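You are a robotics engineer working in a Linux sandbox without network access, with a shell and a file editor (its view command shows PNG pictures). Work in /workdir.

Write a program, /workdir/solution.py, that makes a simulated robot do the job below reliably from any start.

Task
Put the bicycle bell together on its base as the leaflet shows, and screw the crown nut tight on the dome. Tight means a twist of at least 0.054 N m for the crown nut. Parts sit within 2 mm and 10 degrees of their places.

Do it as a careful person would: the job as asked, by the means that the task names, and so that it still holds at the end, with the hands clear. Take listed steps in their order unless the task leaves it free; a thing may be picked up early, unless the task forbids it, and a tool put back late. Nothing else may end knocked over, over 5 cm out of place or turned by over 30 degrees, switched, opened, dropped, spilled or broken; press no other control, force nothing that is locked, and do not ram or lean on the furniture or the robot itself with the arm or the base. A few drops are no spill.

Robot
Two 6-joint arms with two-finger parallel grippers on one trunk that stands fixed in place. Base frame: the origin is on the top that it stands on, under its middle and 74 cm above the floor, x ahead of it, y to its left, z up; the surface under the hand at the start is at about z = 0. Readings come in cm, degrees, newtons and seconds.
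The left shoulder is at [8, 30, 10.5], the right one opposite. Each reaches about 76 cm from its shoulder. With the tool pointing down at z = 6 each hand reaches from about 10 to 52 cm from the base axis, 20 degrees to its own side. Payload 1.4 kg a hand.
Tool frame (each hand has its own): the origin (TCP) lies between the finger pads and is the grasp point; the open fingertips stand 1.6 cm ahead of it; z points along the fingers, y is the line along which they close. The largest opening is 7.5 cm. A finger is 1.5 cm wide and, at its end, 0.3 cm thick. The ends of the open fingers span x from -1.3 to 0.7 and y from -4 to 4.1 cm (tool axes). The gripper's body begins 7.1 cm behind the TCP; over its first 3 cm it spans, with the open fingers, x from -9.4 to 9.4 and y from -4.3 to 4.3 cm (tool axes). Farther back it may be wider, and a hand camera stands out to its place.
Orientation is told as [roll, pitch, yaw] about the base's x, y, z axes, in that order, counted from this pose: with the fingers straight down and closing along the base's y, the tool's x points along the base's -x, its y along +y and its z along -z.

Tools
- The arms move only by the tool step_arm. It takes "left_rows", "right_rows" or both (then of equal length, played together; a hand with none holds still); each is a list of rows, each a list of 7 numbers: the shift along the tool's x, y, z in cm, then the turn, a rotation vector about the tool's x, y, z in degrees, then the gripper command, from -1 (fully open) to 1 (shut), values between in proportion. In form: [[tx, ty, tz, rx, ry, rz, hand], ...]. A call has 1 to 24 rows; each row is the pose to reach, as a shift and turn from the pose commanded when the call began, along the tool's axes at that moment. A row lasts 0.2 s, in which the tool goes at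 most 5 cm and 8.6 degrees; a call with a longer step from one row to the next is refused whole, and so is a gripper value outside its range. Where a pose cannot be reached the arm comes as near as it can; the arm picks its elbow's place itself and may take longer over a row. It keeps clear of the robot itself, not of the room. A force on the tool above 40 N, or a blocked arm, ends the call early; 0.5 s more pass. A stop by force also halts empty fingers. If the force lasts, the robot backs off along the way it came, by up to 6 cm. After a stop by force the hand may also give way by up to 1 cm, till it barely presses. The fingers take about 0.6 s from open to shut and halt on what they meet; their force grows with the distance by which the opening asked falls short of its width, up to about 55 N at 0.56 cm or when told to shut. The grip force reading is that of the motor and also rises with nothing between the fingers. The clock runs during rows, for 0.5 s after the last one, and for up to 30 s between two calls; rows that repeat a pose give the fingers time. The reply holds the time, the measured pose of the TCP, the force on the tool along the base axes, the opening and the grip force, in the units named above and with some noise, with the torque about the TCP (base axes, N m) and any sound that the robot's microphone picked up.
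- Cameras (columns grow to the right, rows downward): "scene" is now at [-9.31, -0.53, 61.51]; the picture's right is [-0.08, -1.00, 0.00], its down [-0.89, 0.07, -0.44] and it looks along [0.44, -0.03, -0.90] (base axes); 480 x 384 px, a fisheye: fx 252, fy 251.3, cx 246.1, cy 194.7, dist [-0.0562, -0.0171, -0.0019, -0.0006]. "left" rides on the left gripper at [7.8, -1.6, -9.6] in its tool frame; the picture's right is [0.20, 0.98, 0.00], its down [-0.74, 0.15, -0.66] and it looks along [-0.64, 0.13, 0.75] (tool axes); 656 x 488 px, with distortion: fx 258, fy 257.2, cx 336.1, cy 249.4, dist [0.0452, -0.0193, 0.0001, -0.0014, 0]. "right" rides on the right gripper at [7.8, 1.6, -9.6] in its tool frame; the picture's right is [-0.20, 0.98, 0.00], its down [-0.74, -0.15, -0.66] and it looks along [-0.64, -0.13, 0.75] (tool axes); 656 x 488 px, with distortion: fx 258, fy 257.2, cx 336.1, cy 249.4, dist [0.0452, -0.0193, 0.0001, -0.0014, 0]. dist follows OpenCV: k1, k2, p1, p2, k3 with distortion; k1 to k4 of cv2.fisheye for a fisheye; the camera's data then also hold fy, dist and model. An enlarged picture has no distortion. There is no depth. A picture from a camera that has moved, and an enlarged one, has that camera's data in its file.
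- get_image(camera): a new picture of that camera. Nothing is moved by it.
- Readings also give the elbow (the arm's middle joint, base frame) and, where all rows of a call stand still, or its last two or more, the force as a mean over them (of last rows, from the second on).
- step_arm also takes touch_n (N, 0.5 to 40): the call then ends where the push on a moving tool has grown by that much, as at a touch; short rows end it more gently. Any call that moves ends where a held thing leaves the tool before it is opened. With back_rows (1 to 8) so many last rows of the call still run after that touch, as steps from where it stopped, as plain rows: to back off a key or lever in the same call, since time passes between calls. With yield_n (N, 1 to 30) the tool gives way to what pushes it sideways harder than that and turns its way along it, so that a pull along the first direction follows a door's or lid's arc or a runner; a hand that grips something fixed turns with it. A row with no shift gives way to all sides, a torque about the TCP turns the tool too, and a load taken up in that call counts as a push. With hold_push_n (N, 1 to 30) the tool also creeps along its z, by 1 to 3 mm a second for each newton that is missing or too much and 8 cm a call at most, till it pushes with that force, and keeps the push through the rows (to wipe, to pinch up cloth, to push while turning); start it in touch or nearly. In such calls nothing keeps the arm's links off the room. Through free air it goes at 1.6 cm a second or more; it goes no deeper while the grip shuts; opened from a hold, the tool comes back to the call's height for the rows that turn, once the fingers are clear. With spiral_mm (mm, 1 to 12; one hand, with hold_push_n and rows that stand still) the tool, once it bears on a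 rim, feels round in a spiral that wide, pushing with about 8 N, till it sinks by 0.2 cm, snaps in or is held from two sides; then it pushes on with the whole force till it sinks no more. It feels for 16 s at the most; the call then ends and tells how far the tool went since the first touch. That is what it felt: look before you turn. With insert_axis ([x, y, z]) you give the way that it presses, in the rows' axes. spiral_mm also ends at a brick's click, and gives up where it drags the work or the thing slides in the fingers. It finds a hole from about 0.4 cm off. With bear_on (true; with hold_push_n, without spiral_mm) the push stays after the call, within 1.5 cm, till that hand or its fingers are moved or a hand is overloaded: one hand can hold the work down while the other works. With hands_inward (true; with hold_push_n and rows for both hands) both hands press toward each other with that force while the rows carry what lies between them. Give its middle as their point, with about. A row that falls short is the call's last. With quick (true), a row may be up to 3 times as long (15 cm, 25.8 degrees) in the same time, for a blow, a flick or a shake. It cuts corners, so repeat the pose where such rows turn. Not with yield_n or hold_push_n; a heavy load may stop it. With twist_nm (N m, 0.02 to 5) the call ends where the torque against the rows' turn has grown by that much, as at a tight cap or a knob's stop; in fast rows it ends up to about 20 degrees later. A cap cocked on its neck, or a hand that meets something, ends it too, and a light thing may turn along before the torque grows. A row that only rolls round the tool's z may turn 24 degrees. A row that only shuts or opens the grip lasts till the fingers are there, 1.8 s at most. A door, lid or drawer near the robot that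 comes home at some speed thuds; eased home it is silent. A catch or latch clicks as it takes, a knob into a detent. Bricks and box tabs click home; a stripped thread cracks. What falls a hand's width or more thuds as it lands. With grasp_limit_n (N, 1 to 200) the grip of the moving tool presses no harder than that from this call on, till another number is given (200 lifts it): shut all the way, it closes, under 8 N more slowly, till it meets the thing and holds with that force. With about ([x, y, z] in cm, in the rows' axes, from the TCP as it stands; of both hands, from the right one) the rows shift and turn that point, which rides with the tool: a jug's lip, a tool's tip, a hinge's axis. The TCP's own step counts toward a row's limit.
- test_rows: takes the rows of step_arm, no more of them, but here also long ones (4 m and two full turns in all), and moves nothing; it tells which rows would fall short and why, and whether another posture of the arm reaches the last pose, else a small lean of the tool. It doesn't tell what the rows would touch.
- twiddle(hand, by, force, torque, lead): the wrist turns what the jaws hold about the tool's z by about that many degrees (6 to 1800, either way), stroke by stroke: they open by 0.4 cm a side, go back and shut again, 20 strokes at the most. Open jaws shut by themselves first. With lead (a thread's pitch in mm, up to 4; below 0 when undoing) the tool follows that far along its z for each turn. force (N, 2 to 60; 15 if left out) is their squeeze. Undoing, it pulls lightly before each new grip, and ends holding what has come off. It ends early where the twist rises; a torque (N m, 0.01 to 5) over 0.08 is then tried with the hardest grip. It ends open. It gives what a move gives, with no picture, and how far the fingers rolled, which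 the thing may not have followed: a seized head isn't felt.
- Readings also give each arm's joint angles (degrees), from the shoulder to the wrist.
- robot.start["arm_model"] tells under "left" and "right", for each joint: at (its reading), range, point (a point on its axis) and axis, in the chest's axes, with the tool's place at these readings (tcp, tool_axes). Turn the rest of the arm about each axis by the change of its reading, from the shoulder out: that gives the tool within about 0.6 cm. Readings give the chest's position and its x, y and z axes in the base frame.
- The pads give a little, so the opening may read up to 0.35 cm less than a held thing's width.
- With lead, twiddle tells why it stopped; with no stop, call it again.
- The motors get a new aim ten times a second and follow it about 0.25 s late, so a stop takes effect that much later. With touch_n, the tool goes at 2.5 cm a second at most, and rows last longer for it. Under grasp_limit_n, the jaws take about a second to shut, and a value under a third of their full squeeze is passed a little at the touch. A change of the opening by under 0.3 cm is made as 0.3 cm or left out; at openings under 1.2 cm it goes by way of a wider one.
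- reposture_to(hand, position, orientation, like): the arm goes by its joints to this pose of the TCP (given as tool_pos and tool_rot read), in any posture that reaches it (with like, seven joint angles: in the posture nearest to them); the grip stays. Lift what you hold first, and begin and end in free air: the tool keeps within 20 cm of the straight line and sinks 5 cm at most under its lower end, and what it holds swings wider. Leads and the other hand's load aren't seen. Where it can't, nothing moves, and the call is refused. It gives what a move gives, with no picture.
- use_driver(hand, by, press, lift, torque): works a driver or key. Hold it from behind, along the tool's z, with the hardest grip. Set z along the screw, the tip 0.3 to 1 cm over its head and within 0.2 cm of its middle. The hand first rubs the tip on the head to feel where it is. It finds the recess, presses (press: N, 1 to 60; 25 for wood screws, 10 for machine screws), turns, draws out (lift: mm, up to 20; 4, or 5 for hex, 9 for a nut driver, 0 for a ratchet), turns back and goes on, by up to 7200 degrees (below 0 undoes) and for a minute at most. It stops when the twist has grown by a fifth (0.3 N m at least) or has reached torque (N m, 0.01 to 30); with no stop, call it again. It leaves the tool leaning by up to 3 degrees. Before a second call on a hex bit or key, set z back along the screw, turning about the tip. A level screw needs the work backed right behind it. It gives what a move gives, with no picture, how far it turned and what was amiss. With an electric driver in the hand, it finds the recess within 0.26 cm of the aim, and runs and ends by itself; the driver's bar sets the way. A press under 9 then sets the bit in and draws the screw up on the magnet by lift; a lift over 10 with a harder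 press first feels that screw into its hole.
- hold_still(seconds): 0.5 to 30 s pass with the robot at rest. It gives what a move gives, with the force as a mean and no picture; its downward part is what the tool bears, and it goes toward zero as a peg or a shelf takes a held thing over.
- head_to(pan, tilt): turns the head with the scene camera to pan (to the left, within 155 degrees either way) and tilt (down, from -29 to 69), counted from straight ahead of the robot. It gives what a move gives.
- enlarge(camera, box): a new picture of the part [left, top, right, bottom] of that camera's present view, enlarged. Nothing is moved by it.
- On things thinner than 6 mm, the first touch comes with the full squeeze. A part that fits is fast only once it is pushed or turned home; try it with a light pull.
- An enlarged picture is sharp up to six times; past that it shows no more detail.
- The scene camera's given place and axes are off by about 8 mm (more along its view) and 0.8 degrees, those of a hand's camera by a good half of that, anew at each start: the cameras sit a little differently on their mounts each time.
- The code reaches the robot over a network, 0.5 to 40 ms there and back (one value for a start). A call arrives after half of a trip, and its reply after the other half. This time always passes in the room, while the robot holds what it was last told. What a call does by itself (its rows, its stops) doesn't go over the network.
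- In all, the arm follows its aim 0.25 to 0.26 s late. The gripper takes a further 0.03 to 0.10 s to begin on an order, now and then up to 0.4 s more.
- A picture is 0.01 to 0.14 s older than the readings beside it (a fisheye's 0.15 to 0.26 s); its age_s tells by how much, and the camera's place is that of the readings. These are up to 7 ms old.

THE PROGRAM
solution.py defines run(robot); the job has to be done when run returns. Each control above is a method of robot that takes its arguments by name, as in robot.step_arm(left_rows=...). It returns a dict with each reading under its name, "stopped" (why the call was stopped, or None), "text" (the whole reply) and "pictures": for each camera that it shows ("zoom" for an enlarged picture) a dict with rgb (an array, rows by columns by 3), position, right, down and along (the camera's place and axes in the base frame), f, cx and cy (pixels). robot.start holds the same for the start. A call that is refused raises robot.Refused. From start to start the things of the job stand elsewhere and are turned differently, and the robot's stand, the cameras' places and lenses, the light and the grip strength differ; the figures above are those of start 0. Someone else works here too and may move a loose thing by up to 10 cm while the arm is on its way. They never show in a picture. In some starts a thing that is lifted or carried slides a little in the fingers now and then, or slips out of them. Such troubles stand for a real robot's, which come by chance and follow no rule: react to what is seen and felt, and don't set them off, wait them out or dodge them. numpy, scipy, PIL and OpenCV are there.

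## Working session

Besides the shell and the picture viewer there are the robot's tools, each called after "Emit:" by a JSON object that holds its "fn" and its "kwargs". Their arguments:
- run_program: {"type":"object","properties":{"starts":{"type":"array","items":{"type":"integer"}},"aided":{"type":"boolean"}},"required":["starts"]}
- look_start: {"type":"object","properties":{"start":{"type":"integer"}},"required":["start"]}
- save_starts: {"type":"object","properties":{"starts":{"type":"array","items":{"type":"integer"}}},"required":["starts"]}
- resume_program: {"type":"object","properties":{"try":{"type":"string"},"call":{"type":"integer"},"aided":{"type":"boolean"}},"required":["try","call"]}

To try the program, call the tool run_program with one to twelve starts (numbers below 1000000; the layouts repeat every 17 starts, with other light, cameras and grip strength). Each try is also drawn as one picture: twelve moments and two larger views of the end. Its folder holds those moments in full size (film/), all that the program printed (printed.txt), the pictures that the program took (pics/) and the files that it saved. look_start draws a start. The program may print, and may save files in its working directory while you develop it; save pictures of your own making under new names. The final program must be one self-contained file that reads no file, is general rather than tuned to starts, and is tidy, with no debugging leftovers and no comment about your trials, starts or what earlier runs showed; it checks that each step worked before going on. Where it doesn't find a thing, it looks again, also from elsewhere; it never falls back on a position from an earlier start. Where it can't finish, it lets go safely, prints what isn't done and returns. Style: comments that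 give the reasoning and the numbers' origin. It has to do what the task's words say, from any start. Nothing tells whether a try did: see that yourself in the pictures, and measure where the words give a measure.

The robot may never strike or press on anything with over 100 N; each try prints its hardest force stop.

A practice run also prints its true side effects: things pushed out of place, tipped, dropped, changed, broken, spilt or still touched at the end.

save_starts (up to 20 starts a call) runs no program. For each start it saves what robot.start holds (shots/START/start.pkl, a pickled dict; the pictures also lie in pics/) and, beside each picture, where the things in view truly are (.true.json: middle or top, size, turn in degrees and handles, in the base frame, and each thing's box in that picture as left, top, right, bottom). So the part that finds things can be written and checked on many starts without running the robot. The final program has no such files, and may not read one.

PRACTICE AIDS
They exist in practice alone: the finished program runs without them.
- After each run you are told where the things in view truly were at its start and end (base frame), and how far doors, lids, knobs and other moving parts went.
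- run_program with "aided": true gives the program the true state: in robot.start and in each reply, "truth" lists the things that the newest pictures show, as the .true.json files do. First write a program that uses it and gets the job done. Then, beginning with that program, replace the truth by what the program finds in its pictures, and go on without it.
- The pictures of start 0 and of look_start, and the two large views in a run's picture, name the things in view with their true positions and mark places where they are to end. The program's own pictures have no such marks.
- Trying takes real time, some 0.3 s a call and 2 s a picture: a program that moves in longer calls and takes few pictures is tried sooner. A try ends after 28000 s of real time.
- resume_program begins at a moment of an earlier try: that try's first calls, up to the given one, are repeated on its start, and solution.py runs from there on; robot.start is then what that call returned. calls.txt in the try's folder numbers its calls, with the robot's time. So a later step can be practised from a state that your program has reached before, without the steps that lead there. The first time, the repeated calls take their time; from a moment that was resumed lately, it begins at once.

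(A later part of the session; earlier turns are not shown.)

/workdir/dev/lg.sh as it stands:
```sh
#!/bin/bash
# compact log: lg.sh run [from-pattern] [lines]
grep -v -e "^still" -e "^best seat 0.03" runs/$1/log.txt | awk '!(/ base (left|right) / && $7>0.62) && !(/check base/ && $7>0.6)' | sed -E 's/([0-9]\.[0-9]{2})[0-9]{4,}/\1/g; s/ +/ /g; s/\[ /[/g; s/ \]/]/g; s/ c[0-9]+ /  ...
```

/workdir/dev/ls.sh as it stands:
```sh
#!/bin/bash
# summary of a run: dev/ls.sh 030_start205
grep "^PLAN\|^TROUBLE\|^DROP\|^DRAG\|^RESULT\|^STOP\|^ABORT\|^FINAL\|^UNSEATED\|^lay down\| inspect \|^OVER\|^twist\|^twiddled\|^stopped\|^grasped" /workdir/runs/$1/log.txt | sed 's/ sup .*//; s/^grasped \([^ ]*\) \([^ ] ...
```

```bash
cd /workdir; dev/ls.sh 030_start216 | head -60; echo; dev/ls.sh 030_start204 | sed -n 20,70p
```

```text
PLAN of bench [(4, 3, 1), (5, 3, 1), (6, 1, 1), (7, 2, 1), (8, 3, 1)]
#27 t82 c44 inspect rotor arm 1.98 t0
PLAN rotor arm right m3.45 sl0.0 pl1.40 as0.00 [25.27 3.83 0.92] t0 [ 0. -10. 22.] [ 0. -10. 90.] [0.05 0. 0.85]
grasped 1.03 1.11
DROP at row 19 of 20 [33.48 -1.91 13.54] pics 50
TROUBLE rotor arm dropped on purpose
#38 t156 c78 inspect rotor arm 1.39 t0
RESULT rotor arm ok pics 79
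#45 t179 c83 inspect first striker ring 1.63 t0
PLAN first striker ring left m3.43 sl0.0 pl1.17 as0.00 [ 27.19 -10.31 1.71] t0 [ 0. -10. -27.] [ 0. -10. -90.] [ 0.04 0. -0.04]
grasped 1.2 1.3
DROP at row 18 of 18 [33.37 0.02 12.56] pics 97
TROUBLE first striker ring dropped on purpose
#57 t239 c97 inspect first striker ring 1.68 t0
PLAN first striker ring right m3.38 sl0.0 pl1.40 as0.00 [ 27.21 -15.38 1.72] t0 [ 0. -5. 71.] [ 0. -5. 90.] [ 0.02 0. -0.04]
grasped 1.2 1.3
DROP at row 7 of 13 [31.15 -8.05 14.84] pics 115
TROUBLE first striker ring dropped on purpose
#70 t299 c115 inspect first striker ring 1.57 t0
PLAN first striker ring left m0.61 sl0.0 pl0.93 as0.00 [31.3 -7.88 0.94] t0 [ -0. 0. -113.] [ 0. 0. 45.] [0. 0. 0.06]
TROUBLE first striker ring the first striker ring isn't where it was seen
#82 t356 c134 inspect first striker ring 1.60 t0
PLAN first striker ring left m-0.06 sl0.0 pl1.40 as0.00 [31.29 -7.86 0.94] t0 [ 0. 0. -106.] [ 0. 0. 45.] [0. 0. 0.06]
grasped 1.18 1.3
DROP at row 10 of 34 [30.56 -6.24 11.18] pics 153
TROUBLE first striker ring dropped on purpose
#97 t432 c155 inspect first striker ring 1.65 t0
PLAN first striker ring right m2.48 sl0.0 pl1.40 as0.00 [31.05 -8.79 0.93] t0 [ 0. 5. -71.] [ 0. 5. 120.] [-0.01 0. 0.06]
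grasped 1.2 1.3
FINAL first striker ring [-0.03 0.01 0.35 0.99 1.26 0. ] 0.7618252031264963
TROUBLE first striker ring the first striker ring doesn't sit in its place
#137 t536 c188 inspect first striker ring 1.39 t3
PLAN first striker ring left m3.39 sl0.0 pl1.17 as0.00 [33.39 -0.21 8.73] t2 [ -0. -12. -86.] [ 0. -10. -90.] [ 0.04 0. -0.04]
grasped 1.2 1.3
FINAL first striker ring [ 0.04 0.07 0.33 -0.23 -2.65 0. ] 0.8003312314893132
TROUBLE first striker ring the first striker ring doesn't sit in its place
#171 t628 c227 inspect first striker ring 1.28 t3
PLAN first striker ring right m3.27 sl0.0 pl1.28 as0.00 [33.44 -0.21 8.73] t3 [-1. -8. 64.] [ 0. -10. 90.] [ 0.04 0. -0.04]
grasped 1.23 1.3
FINAL first striker ring [-0.01 -0.02 0.33 -1.07 2.27 0. ] 0.7742320897626362
TROUBLE first striker ring the first striker ring doesn't sit in its place
#199 t716 c264 inspect first striker ring 1.06 t0
PLAN first striker ring right m3.16 sl0.0 pl1.40 as0.00 [33.39 -0.19 8.73] t3 [ 0. -7. 95.] [ 0. -10. 90.] [ 0.04 0. -0.04]
grasped 1.2 1.3
FINAL first striker ring [-0.01 -0.06 0.33 0.45 2.57 -0. ] 0.7831079939942559
TROUBLE first striker ring the first striker ring doesn't sit in its place
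#227 t797 c300 inspect first striker ring 1.21 t3
PLAN first striker ring left m2.98 sl0.0 pl1.40 as0.00 [33.44 -0.18 8.73] t3 [-2. -3. 51.] [ 0. -5. -90.] [ 0.02 0. -0.04]
grasped 1.18 1.3
FINAL first striker ring [-0.07 0.22 0.32 -0.39 -2.82 0. ] 0.8000626209402802
TROUBLE first striker ring the first striker ring doesn't sit in its place
#276 t924 c345 inspect first striker ring 1.26 t0
PLAN first striker ring left m3.18 sl0.0 pl0.93 as0.00 [33.59 -0.1 8.72] t3 [ 1. -18. -112.] [ 0. -15. -90.] [ 0.06 0. -0.03]
grasped 1.23 1.3
FINAL first striker ring [ 0.02 0.09 0.33 -0.11 -2.81 -0. ] 0.8209013132849822
TROUBLE first striker ring the first striker ring doesn't sit in its place
#319 t1036 c395 inspect first striker ring 1.43 t3
PLAN first striker ring right m2.95 sl0.0 pl1.40 as0.00 [33.47 -0.2 8.73] t3 [ 1. -8. 124.] [ 0. -10. 90.] [ 0.04 0. -0.04]
grasped 1.23 1.3
FINAL first striker ring [0.01 0.01 0.33 1.16 2.26 0. ] 0.7909947374118738

grasped 1.01 1.11
DROP at row 15 of 15 [33.34 -2.1 13.34] pics 118
TROUBLE rotor arm dropped on purpose
#71 t348 c133 inspect rotor arm 0.00 t77
#73 t367 c143 inspect rotor arm 0.01 t32
#75 t387 c149 inspect rotor arm 1.53 t0
RESULT rotor arm ok pics 151
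#81 t409 c154 inspect first striker ring 1.66 t0
PLAN first striker ring left m3.42 sl0.0 pl1.40 as0.00 [ 27.04 -10.46 1.74] t0 [ 0. -10. -89.] [ 0. -10. -88.] [ 0.04 0. -0.04]
grasped 1.21 1.3
DROP at row 11 of 12 [33.25 -0.14 12.54] pics 169
TROUBLE first striker ring dropped on purpose
#92 t471 c168 inspect first striker ring 1.71 t0
DRAG first striker ring right [ 27.15 -15.81 3.68] [0. 3. 0.]
#100 t523 c183 inspect first striker ring 1.71 t0
PLAN first striker ring right m3.38 sl0.0 pl1.28 as0.00 [ 27.01 -15.41 1.73] t0 [ 0. -5. -35.] [ 0. -5. 92.] [ 0.02 0. -0.04]
grasped 1.2 1.3
DROP at row 4 of 29 [ 26.87 -15.29 13.24] pics 201
TROUBLE first striker ring dropped on purpose
#112 t578 c201 inspect first striker ring 1.44 t0
PLAN first striker ring right m3.13 sl0.0 pl1.40 as0.00 [ 28.61 -17.08 0.93] t0 [ 0. 0. 107.] [ 0. 0. 122.] [0. 0. 0.06]
grasped 1.18 1.3
DROP at row 2 of 14 [ 28.63 -17.07 8.7 ] pics 219
TROUBLE first striker ring dropped on purpose
#124 t635 c221 inspect first striker ring 1.65 t0
PLAN first striker ring right m3.13 sl0.0 pl0.93 as0.00 [ 28.65 -17. 0.93] t0 [ 0. -0. 61.] [ 0. 0. 122.] [0. 0. 0.06]
grasped 1.2 1.3
FINAL first striker ring [-0.02 0.05 0.34 0.51 2.58 0. ] 0.7958580550239485
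TROUBLE first striker ring the first striker ring doesn't sit in its place
#166 t747 c262 inspect first striker ring 1.04 t0
PLAN first striker ring left m3.39 sl0.0 pl1.17 as0.00 [33.18 -0.36 8.74] t2 [ 1. -12. -83.] [ 0. -10. -88.] [ 0.04 0. -0.04]
grasped 1.2 1.3
FINAL first striker ring [-0.04 0.17 0.33 -0.15 -2.78 -0. ] 0.8599071630416325
TROUBLE first striker ring the first striker ring doesn't sit in its place
#199 t838 c303 inspect first striker ring 1.12 t0
PLAN first striker ring right m3.23 sl0.0 pl1.40 as0.00 [33.37 -0.26 8.73] t3 [-2. -8. 48.] [ 0. -10. 92.] [ 0.04 0. -0.04]
grasped 1.23 1.3
FINAL first striker ring [ 0.04 -0.03 0.33 0.26 2.59 0. ] 0.8515487561700288
TROUBLE first striker ring the first striker ring doesn't sit in its place
#235 t940 c343 inspect first striker ring 1.27 t0
PLAN first striker ring right m3.19 sl0.0 pl1.40 as0.00 [33.23 -0.28 8.73] t3 [-1. -7. 80.] [ 0. -10. 92.] [ 0.04 0. -0.04]
grasped 1.2 1.3
FINAL first striker ring [ 0.07 -0.01 0.33 -0.57 2.59 -0. ] 0.8789460088183866
TROUBLE first striker ring the first striker ring doesn't sit in its place
#271 t1032 c379 inspect first striker ring 1.30 t3
PLAN first striker ring right m3.07 sl0.0 pl1.40 as0.00 [33.23 -0.25 8.73] t3 [ 1. -7. 107.] [ 0. -10. 92.] [ 0.04 0. -0.04]
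grasped 1.21 1.3
FINAL first striker ring [ 0.07 -0.02 0.33 0.9 2.35 -0. ] 0.8225321132046216
TROUBLE first striker ring the first striker ring doesn't sit in its place
#298 t1118 c417 inspect first striker ring 1.13 t0
PLAN first striker ring left m3.01 sl0.0 pl1.28 as0.00 [33.21 -0.24 8.73] t3 [-2. -3. 48.] [ 0. -5. -88.] [ 0.02 0. -0.04]
```

```bash
cd /workdir; dev/ls.sh 030_start208 | sed -n 8,62p; echo; dev/ls.sh 030_start209 | head -70
```

```text
PLAN rotor arm left m1.92 sl0.0 pl0.70 as0.00 [27.7 -2.1 0.93] t0 [ 0. -30. -67.] [ 0. -30. -92.] [0.15 0. 0.89]
grasped 1.03 1.11
DROP at row 12 of 12 [32.99 -2.34 13.28] pics 70
TROUBLE rotor arm dropped on purpose
#48 t200 c89 inspect rotor arm 1.03 t1
RESULT rotor arm ok pics 99
#54 t223 c93 inspect first striker ring 1.48 t0
PLAN first striker ring right m3.44 sl0.0 pl1.40 as0.00 [ 26.41 -16.75 1.73] t0 [-0. -5. 89.] [ 0. -5. 85.] [ 0.02 0. -0.04]
grasped 1.21 1.3
DROP at row 5 of 14 [ 27.7 -14.8 13.84] pics 117
TROUBLE first striker ring dropped on purpose
#65 t270 c105 inspect first striker ring 1.73 t0
DRAG first striker ring right [ 28.39 -14.88 2.88] [2.12 2.12 0. ]
#72 t320 c117 inspect first striker ring 1.60 t0
PLAN first striker ring right m3.16 sl0.0 pl1.28 as0.00 [ 28.77 -13.39 0.92] t0 [-0. -0. 21.] [ 0. 0. 115.] [0. 0. 0.06]
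grasped 1.19 1.3
DROP at row 4 of 23 [ 28.91 -13.54 13.21] pics 149
TROUBLE first striker ring dropped on purpose
#83 t375 c135 inspect first striker ring 1.49 t0
PLAN first striker ring right m3.16 sl0.0 pl1.40 as0.00 [ 29.01 -13.44 0.93] t0 [ 0. -0. 118.] [ 0. 0. 115.] [0. 0. 0.06]
grasped 1.21 1.3
DROP at row 9 of 12 [33.14 -1.46 13.5 ] pics 169
TROUBLE first striker ring dropped on purpose
#96 t438 c155 inspect first striker ring 1.42 t0
PLAN first striker ring left m2.83 sl0.0 pl0.93 as0.00 [48.83 10.75 0.02] t0 [ -0. -5. -112.] [ 0. -5. -95.] [0.01 0. 0.06]
TROUBLE first striker ring the first striker ring isn't where it was seen
#103 t482 c169 inspect first striker ring 1.57 t0
PLAN first striker ring left m2.05 sl0.0 pl0.55 as-0.07 [49.33 9.08 0.04] t0 [ 0. 0. -121.] [ 0. 0. 40.] [ 0. -0.07 0.06]
grasped 1.19 1.3
FINAL first striker ring [-0.29 0.17 -0.39 2.29 3.98 0. ] 0.5439427428906751
TROUBLE first striker ring the first striker ring doesn't sit in its place
#156 t604 c214 inspect first striker ring 1.14 t38
PLAN first striker ring right m-4.32 sl0.04 pl0.43 as-0.13 [32.96 -1.45 8.79] t38 [ 2. 37. 144.] TURN [-0.12 -0.13 0.15]
TROUBLE first striker ring the first striker ring isn't where it was seen
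#175 t681 c240 inspect first striker ring 0.80 t90
PLAN first striker ring left m-4.03 sl0.25 pl0.16 as0.00 [33.15 -1.07 7.74] t90 [-25. 33. 9.] TURN [0.18 0. 0.05]
TROUBLE first striker ring the first striker ring isn't where it was seen
#191 t753 c265 inspect first striker ring 1.49 t13
PLAN first striker ring right m0.11 sl0.25 pl0.43 as-0.13 [33.62 -1.17 7.24] t13 [-12. -9. 52.] [ 0. -5. 85.] [ 0.02 -0.14 -0.04]
TROUBLE first striker ring the fingers don't get around the first striker ring
#204 t832 c293 inspect first striker ring 1.40 t13
PLAN first striker ring left m0.22 sl0.25 pl0.43 as-0.13 [33.62 -1.17 7.23] t13 [ 13. -11. -108.] [ 0. -10. -95.] [ 0.02 -0.13 0.0
TROUBLE first striker ring the fingers don't get around the first striker ring
#217 t897 c316 inspect first striker ring 1.49 t13
PLAN first striker ring right m0.08 sl0.25 pl0.37 as0.10 [33.61 -1.17 7.24] t13 [-13. 1. 77.] [ 0. 0. 115.] [0. 0.1 0.06]
TROUBLE first striker ring the fingers don't get around the first striker ring
#233 t974 c347 inspect first striker ring 1.41 t13
PLAN first striker ring left m-0.08 sl0.25 pl0.43 as-0.13 [33.61 -1.17 7.24] t13 [-12. -15. 49.] [ 0. -10. -95.] [ 0.04 -0.13 -0.0
TROUBLE first striker ring the fingers don't get around the first striker ring
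#246 t1057 c372 inspect first striker ring 0.72 t0
PLAN first striker ring left m-0.37 sl0.25 pl0.26 as0.05 [33.6 -1.17 7.24] t13 [-11. 8. 39.] [-0. 15. 55.] [-0.06 0.05 -0.03]
TROUBLE first striker ring the fingers don't get around the first striker ring
#262 t1131 c398 inspect first striker ring 1.38 t13
PLAN first striker ring left m-0.65 sl0.25 pl0.16 as0.00 [33.6 -1.17 7.23] t13 [ 13. -9. -113.] [ 0. -10. -95.] [0.02 0. 0.06]
TROUBLE first striker ring the fingers don't get around the first striker ring

PLAN of bench [(7, 2, 1), (8, 2, 1), (0, 3, 0), (1, 2, 0), (2, 2, 0), (3, 2, 0), (4, 2, 0), (5, 2, 0)]
#27 t76 c40 inspect bell dome 1.33 t0
PLAN bell dome right m3.84 sl0.0 pl1.40 as0.00 [ 31.12 -31.92 0.02] t0 [ 0. -0. 63.] [ 0. 0. 90.] [0. 0. 0.17]
grasped 5.69 5.8
DROP at row 4 of 16 [ 31.03 -31.95 11.82] pics 50
TROUBLE bell dome dropped on purpose
#37 t118 c47 inspect bell dome 1.23 t0
DRAG bell dome right [ 36.87 -31.84 3.75] [-1.15 -2.77 0. ]
#43 t148 c56 inspect bell dome 1.15 t0
PLAN bell dome right m3.83 sl0.0 pl1.40 as0.00 [ 35.78 -32.96 0.01] t0 [ 0. -0. -48.] [ 0. 0. 90.] [0. 0. 0.17]
grasped 5.68 5.8
DROP at row 5 of 31 [ 35.54 -32.93 13.05] pics 82
TROUBLE bell dome dropped on purpose
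#53 t189 c66 inspect bell dome 1.03 t180
PLAN bell dome right m-9.92 sl0.0 pl1.40 as0.00 [ 34.55 -32.7 2.16] t180 [ -0. -40. 41.] TURN [-0.24 0. 0.84]
grasped 5.7 5.8
lay down bell dome [24.59 11.98 5.52] 84.3318708651554
#63 t238 c77 inspect bell dome 0.96 t180
PLAN bell dome left m-9.92 sl0.0 pl1.40 as0.00 [30.31 12.41 2.15] t180 [ 0. -40. -82.] TURN [-0.24 0. 0.84]
grasped 5.68 5.8
lay down bell dome [26.72 13.25 5.48] 84.46799331145218
#73 t288 c85 inspect bell dome 0.92 t180
PLAN bell dome left m-9.92 sl0.0 pl1.40 as0.00 [23.33 8.08 2.16] t180 [ 0. -40. -5.] TURN [-0.24 0. 0.84]
grasped 5.68 5.8
lay down bell dome [17.1 8.91 5.51] 84.37680547007479
#87 t342 c102 inspect bell dome 0.56 t180
PLAN bell dome left m-9.92 sl0.0 pl1.40 as0.00 [12.1 5.03 2.17] t180 [ -0. -40. -49.] TURN [-0.24 0. 0.84]
grasped 5.71 5.8
lay down bell dome [26.71 13.26 5.48] 84.54572054751692
#97 t393 c112 inspect bell dome 0.94 t180
PLAN bell dome left m-9.92 sl0.0 pl1.40 as0.00 [23.78 7.9 2.16] t180 [ -0. -40. -88.] TURN [-0.24 0. 0.84]
grasped 5.72 5.8
lay down bell dome [24.91 11.09 5.52] 84.70558111514109
#107 t439 c128 inspect bell dome 0.67 t180
PLAN bell dome left m-9.92 sl0.0 pl1.40 as0.00 [29.38 15.12 2.17] t180 [ -0. -40. -52.] TURN [-0.24 0. 0.84]
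grasped 5.68 5.8
lay down bell dome [26.76 13.32 5.49] 84.03260976677284
#117 t501 c140 inspect bell dome 0.97 t180
PLAN bell dome left m-9.92 sl0.0 pl1.40 as0.00 [23.51 7.45 2.17] t180 [ -0. -40. -48.] TURN [-0.24 0. 0.84]
grasped 5.7 5.8
lay down bell dome [32.23 17.38 5.51] 84.36933771923518
#129 t552 c156 inspect bell dome 0.58 t180
PLAN bell dome right m-9.92 sl0.0 pl1.40 as0.00 [31.3 12.08 2.17] t180 [ -0. -40. 91.] TURN [-0.24 0. 0.84]
grasped 5.69 5.8
lay down bell dome [24.59 11.99 5.52] 84.54647426739129
#143 t616 c169 inspect bell dome -0.02 t152
#145 t633 c177 inspect bell dome 0.97 t180
PLAN bell dome left m-9.92 sl0.0 pl1.40 as0.00 [34.91 17.59 2.16] t180 [ -0. -40. -40.] TURN [-0.24 0. 0.84]
grasped 5.71 5.8
lay down bell dome [26.69 13.21 5.51] 84.52155451996161
#155 t681 c188 inspect bell dome 1.06 t180
PLAN bell dome right m-9.92 sl0.0 pl1.40 as0.00 [24.09 8.55 2.16] t180 [ -0. -40. 48.] TURN [-0.24 0. 0.84]
grasped 5.71 5.8
lay down bell dome [24.64 11.99 5.52] 84.41906147213352
#165 t736 c200 inspect bell dome 0.98 t180
PLAN bell dome left m-9.92 sl0.0 pl1.40 as0.00 [30.41 11.42 2.15] t180 [ 0. -40. -53.] TURN [-0.24 0. 0.84]
grasped 5.7 5.8
lay down bell dome [26.68 13.18 5.51] 84.84939251010046
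#175 t789 c209 inspect bell dome 0.76 t180
DRAG bell dome left [24.7 8.62 3.77] [1.41 1.41 0. ]
#181 t839 c228 inspect bell dome 0.54 t180
#183 t856 c234 inspect bell dome 0.96 t180
PLAN bell dome left m-9.92 sl0.0 pl1.40 as0.00 [25.02 8.57 2.16] t180 [ -0. -40. -95.] TURN [-0.24 0. 0.84]
grasped 5.72 5.8
lay down bell dome [26.71 13.24 5.49] 84.8565180577388
#193 t901 c245 inspect bell dome 0.82 t180
PLAN bell dome right m-9.92 sl0.0 pl1.40 as0.00 [23.57 7.82 2.17] t180 [ 0. -40. 45.] TURN [-0.24 0. 0.84]
grasped 5.69 5.8
lay down bell dome [24.62 11.99 5.48] 84.74993280637248
#203 t952 c257 inspect bell dome 0.98 t180
```

```bash
cd /workdir; W=200 dev/ls.sh 030_start212 | tail -75; grep "check base" runs/030_start212/log.txt | tail -8
```

```text
twist 38 -0.00044585910132979856 0.022269494475203124 -40.149145372408135 5.0
twist 38 0.05160798968126051 0.022269494475203124 -35.899778669675904 10.0
twist 38 0.09605986213233024 0.022269494475203124 -31.546852204209653 15.0
twist 38 0.09975325105567935 0.022269494475203124 -29.555464669029202 17.5
twist 38 0.06027433621241603 0.022269494475203124 -27.08480134926965 20.0
twist 38 0.041855887883061854 0.022269494475203124 -25.032620658840568 22.5
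twist 38 -0.008722002086499805 0.022269494475203124 -20.2921553903284 27.5
twist 38 0.029572666983162122 0.022269494475203124 -16.202654088821628 32.5
twist 38 0.07919458169710329 0.022269494475203124 -12.069690206679278 37.5
twist 38 0.04027308513755316 0.022269494475203124 -10.098033479185213 40.0
twist 38 0.012057250722363622 0.022269494475203124 -5.821090650038949 45.0
twist 38 -0.005885778812582749 0.022269494475203124 -1.2470410344202867 50.0
twist 38 0.06493057589687624 0.022269494475203124 2.74475247863767 55.0
twist 38 0.08978854252145069 0.022269494475203124 4.887111048875218 57.5
twist 38 0.0895696508910796 0.022269494475203124 6.755610806724084 60.0
twist 38 0.08546088633932729 0.022269494475203124 9.08152859862283 62.5
twist 38 0.06625114979081953 0.022269494475203124 11.155077029126224 65.0
twist 38 0.04021766549040985 0.022269494475203124 13.41376704102162 67.5
TROUBLE crown nut the right camera doesn't find the base where it was
#339 t1435 c210 inspect crown nut 0.82 t0
PLAN crown nut right m3.76 sl0.0 pl1.40 as0.00 [ 23.21 -11.62 9.74] t0 [ 0. -0. -19.] [ 0. 0. 87.] [0. 0. 0.17]
grasped 1.33 1.42
twiddled fingers rolled: 1.0; strokes: 2; stopped: the twist at the wrist rose to the torque asked for height 0.009257969161316382 67.93306211646318 2.2
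twist 38 0.04117933336315459 0.01364748839525166 71.45227753887245 5.0
twist 38 -0.001487970350574963 0.01364748839525166 76.3403483171541 10.0
twist 38 0.004443869293243412 0.01364748839525166 81.18086899270143 15.0
twist 38 0.0794964427801166 0.01364748839525166 86.0347678237005 20.0
twist 38 0.06507714254454505 0.01364748839525166 88.49279182365386 22.5
twist 38 0.10302277853511746 0.01364748839525166 90.64951652926258 25.0
twist 38 0.06749134023574897 0.01364748839525166 93.13239281612299 27.5
twist 38 0.04880095433540764 0.01364748839525166 96.3714388551786 30.0
twist 38 -0.003914049325519718 0.01364748839525166 101.59497882995235 35.0
twist 38 0.03514262952890612 0.01364748839525166 106.26297404852924 40.0
twist 38 0.0807622979035761 0.01364748839525166 111.65004729813772 45.0
twist 38 0.061981586785995316 0.01364748839525166 114.38814283869714 47.5
twist 38 0.05193226953265849 0.01364748839525166 116.504591829067 50.0
stopped ['time_s: 1605.7', 'right hand out of reach, approached as far as the arm can: row 2 (row 2: joint 6 at its end (1 is at the shoulder); short by 0.2 cm and 3.0 degrees)', "right joints allow a
TROUBLE crown nut the right hand stopped short (out of reach)
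#389 t1624 c239 inspect crown nut 1.10 t0
PLAN crown nut right m3.72 sl0.0 pl1.40 as0.00 [ 23.2 -11.61 9.73] t0 [-0. 0. 82.] [ 0. 0. 87.] [0. 0. 0.17]
grasped 1.33 1.42
twiddled fingers rolled: 0.0; strokes: 2; stopped: the twist at the wrist rose to the torque asked for height 0.048153993902751324 -29.826039856552892 2.13
twist 38 0.04018333064632472 0.024042581398942064 -26.19171827445957 5.0
twist 38 -0.00026968278217466904 0.024042581398942064 -21.458066474709238 10.0
twist 38 0.0020091541442940238 0.024042581398942064 -17.316792299752347 15.0
twist 38 0.050479050438232156 0.024042581398942064 -13.136004572022737 20.0
twist 38 0.054109085865409606 0.024042581398942064 -9.335265383670398 25.0
twist 38 0.012191802713831568 0.024042581398942064 -4.815519157001811 30.0
twist 38 0.008844030993041343 0.024042581398942064 -0.5000743786716078 35.0
twist 38 0.008121271764319798 0.024042581398942064 3.9377789704745307 40.0
twist 38 0.07393214793472448 0.024042581398942064 7.881907888290149 45.0
twist 38 0.10003639138030837 0.024042581398942064 9.751831512960242 47.5
twist 38 0.050432584459737875 0.024042581398942064 12.129957287226992 50.0
twist 38 0.03685618953288994 0.024042581398942064 16.557826860340743 55.0
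twist 38 -0.02754107047993622 0.024042581398942064 21.493332097408047 60.0
twist 38 0.03988433244518781 0.024042581398942064 25.043317402607148 65.0
twist 38 0.07631185945136122 0.024042581398942064 29.462202012657105 70.0
twist 38 0.04656308494213388 0.007389466374713169 32.42283932550884 5.0
twist 38 0.02155836332915676 0.007389466374713169 37.37439647730337 10.0
twist 38 0.02747662917066135 0.007389466374713169 41.55385255306202 15.0
twist 38 0.06830071051812277 0.007389466374713169 45.83145384890903 20.0
twist 38 0.08027424949092313 0.007389466374713169 48.01469922153358 22.5
twist 38 0.07097355768615542 0.007389466374713169 50.34020690466652 25.0
twist 38 0.09572959243802849 0.007389466374713169 52.50151411977571 27.5
twist 38 0.044024617029499294 0.007389466374713169 54.82201952380972 30.0
twist 38 0.011598886201263826 0.007389466374713169 59.96223303312407 35.0
twist 38 0.06710113815403165 0.007389466374713169 64.06169395108562 40.0
twist 38 0.05414837773836317 0.007389466374713169 66.35349384085153 42.5
twist 38 0.09153577723015215 0.007389466374713169 70.7376789242973 47.5
twist 38 0.05019627618278347 0.007389466374713169 72.92609554690044 50.0
twist 38 -0.010358125680940692 0.007389466374713169 78.33008142280731 55.0
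twist 38 0.04638934624241639 0.007389466374713169 82.75799797934108 60.0
twist 38 0.06736683763458969 0.007389466374713169 87.49988065095395 65.0
twist 38 0.08415092916386194 0.007389466374713169 90.32542273594741 67.5
STOP 489
#94 t255 c66 check base  sup 0.78 n 137 [ 0.01 -0.04 -0.   -0.   -0.    0.  ]
#104 t301 c81 check base  sup 0.78 n 137 [ 0.01 -0.04 -0.   -0.   -0.    0.01]
#115 t361 c96 check base  sup 0.78 n 136 [ 0.01 -0.04 -0.   -0.   -0.   -0.02]
#130 t432 c115 check base  sup 0.78 n 137 [ 0.01 -0.04 -0.   -0.   -0.    0.01]
#140 t495 c131 check base  sup 0.78 n 136 [ 0.01 -0.03 -0.   -0.   -0.    0.01]
#277 t1174 c175 check base  sup 0.77 n 124 [ 0.09  0.07 -0.   -0.   -0.   -2.36]
#329 t1392 c203 check base  sup 0.75 n 129 [ 0.02  0.11 -0.   -0.   -0.   -3.53]
#387 t1619 c233 check base  sup 0.78 n 128 [ 0.03 -0.05 -0.   -0.   -0.   -0.74]
```

```bash
cd /workdir; ls; wc -l src/*.py; cat dev/build.sh; cat dev/ls.sh; cat dev/lc.sh
```

```text
__pycache__
dev
fk
fk_0.txt
fk_10.txt
fk_11.txt
fk_13.txt
fk_14.txt
fk_16.txt
fk_4.txt
fk_8.txt
mont.py
pics
runs
shots
solution.py
src
start0
v.png
   229 src/10_geom.py
   130 src/20_shapes.py
    97 src/25_parts.py
   282 src/30_vision.py
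   183 src/35_find.py
   283 src/40_arm.py
   140 src/50_room.py
   231 src/55_plan.py
   517 src/58_place.py
   501 src/60_job.py
  2593 total
#!/bin/bash
# dev/build.sh extra... : solution.py = src + extras
cd /workdir; cat src/*.py > solution.py; for f in "$@"; do echo >> solution.py; cat dev/$f.py >> solution.py; done; python3 -m py_compile solution.py && wc -l solution.py
#!/bin/bash
# summary of a run: dev/ls.sh 030_start205
grep "^PLAN\|^TROUBLE\|^DROP\|^DRAG\|^RESULT\|^STOP\|^ABORT\|^FINAL\|^UNSEATED\|^lay down\| inspect \|^OVER\|^twist\|^twiddled\|^stopped\|^grasped" /workdir/runs/$1/log.txt | sed 's/ sup .*//; s/^grasped \([^ ]*\) \([^ ]*\).*/grasped \1 \2/; s/  */ /g; s/^stopped.*stopped in/stopped in/' | cut -c1-${W:-130}
#!/bin/bash
# more compact: no base lines, no repeated stops
W=${W:-165} dev/lg.sh $1 "$2" 2000 | grep -v -e "^#.* base \(left\|right\) sup 0.[6-9]" -e "scan bell dome" -e "^EARLIER" | awk '!(/^stopped/ && p ~ /^stopped/){print} {p=$0}' | head -${3:-80}
```

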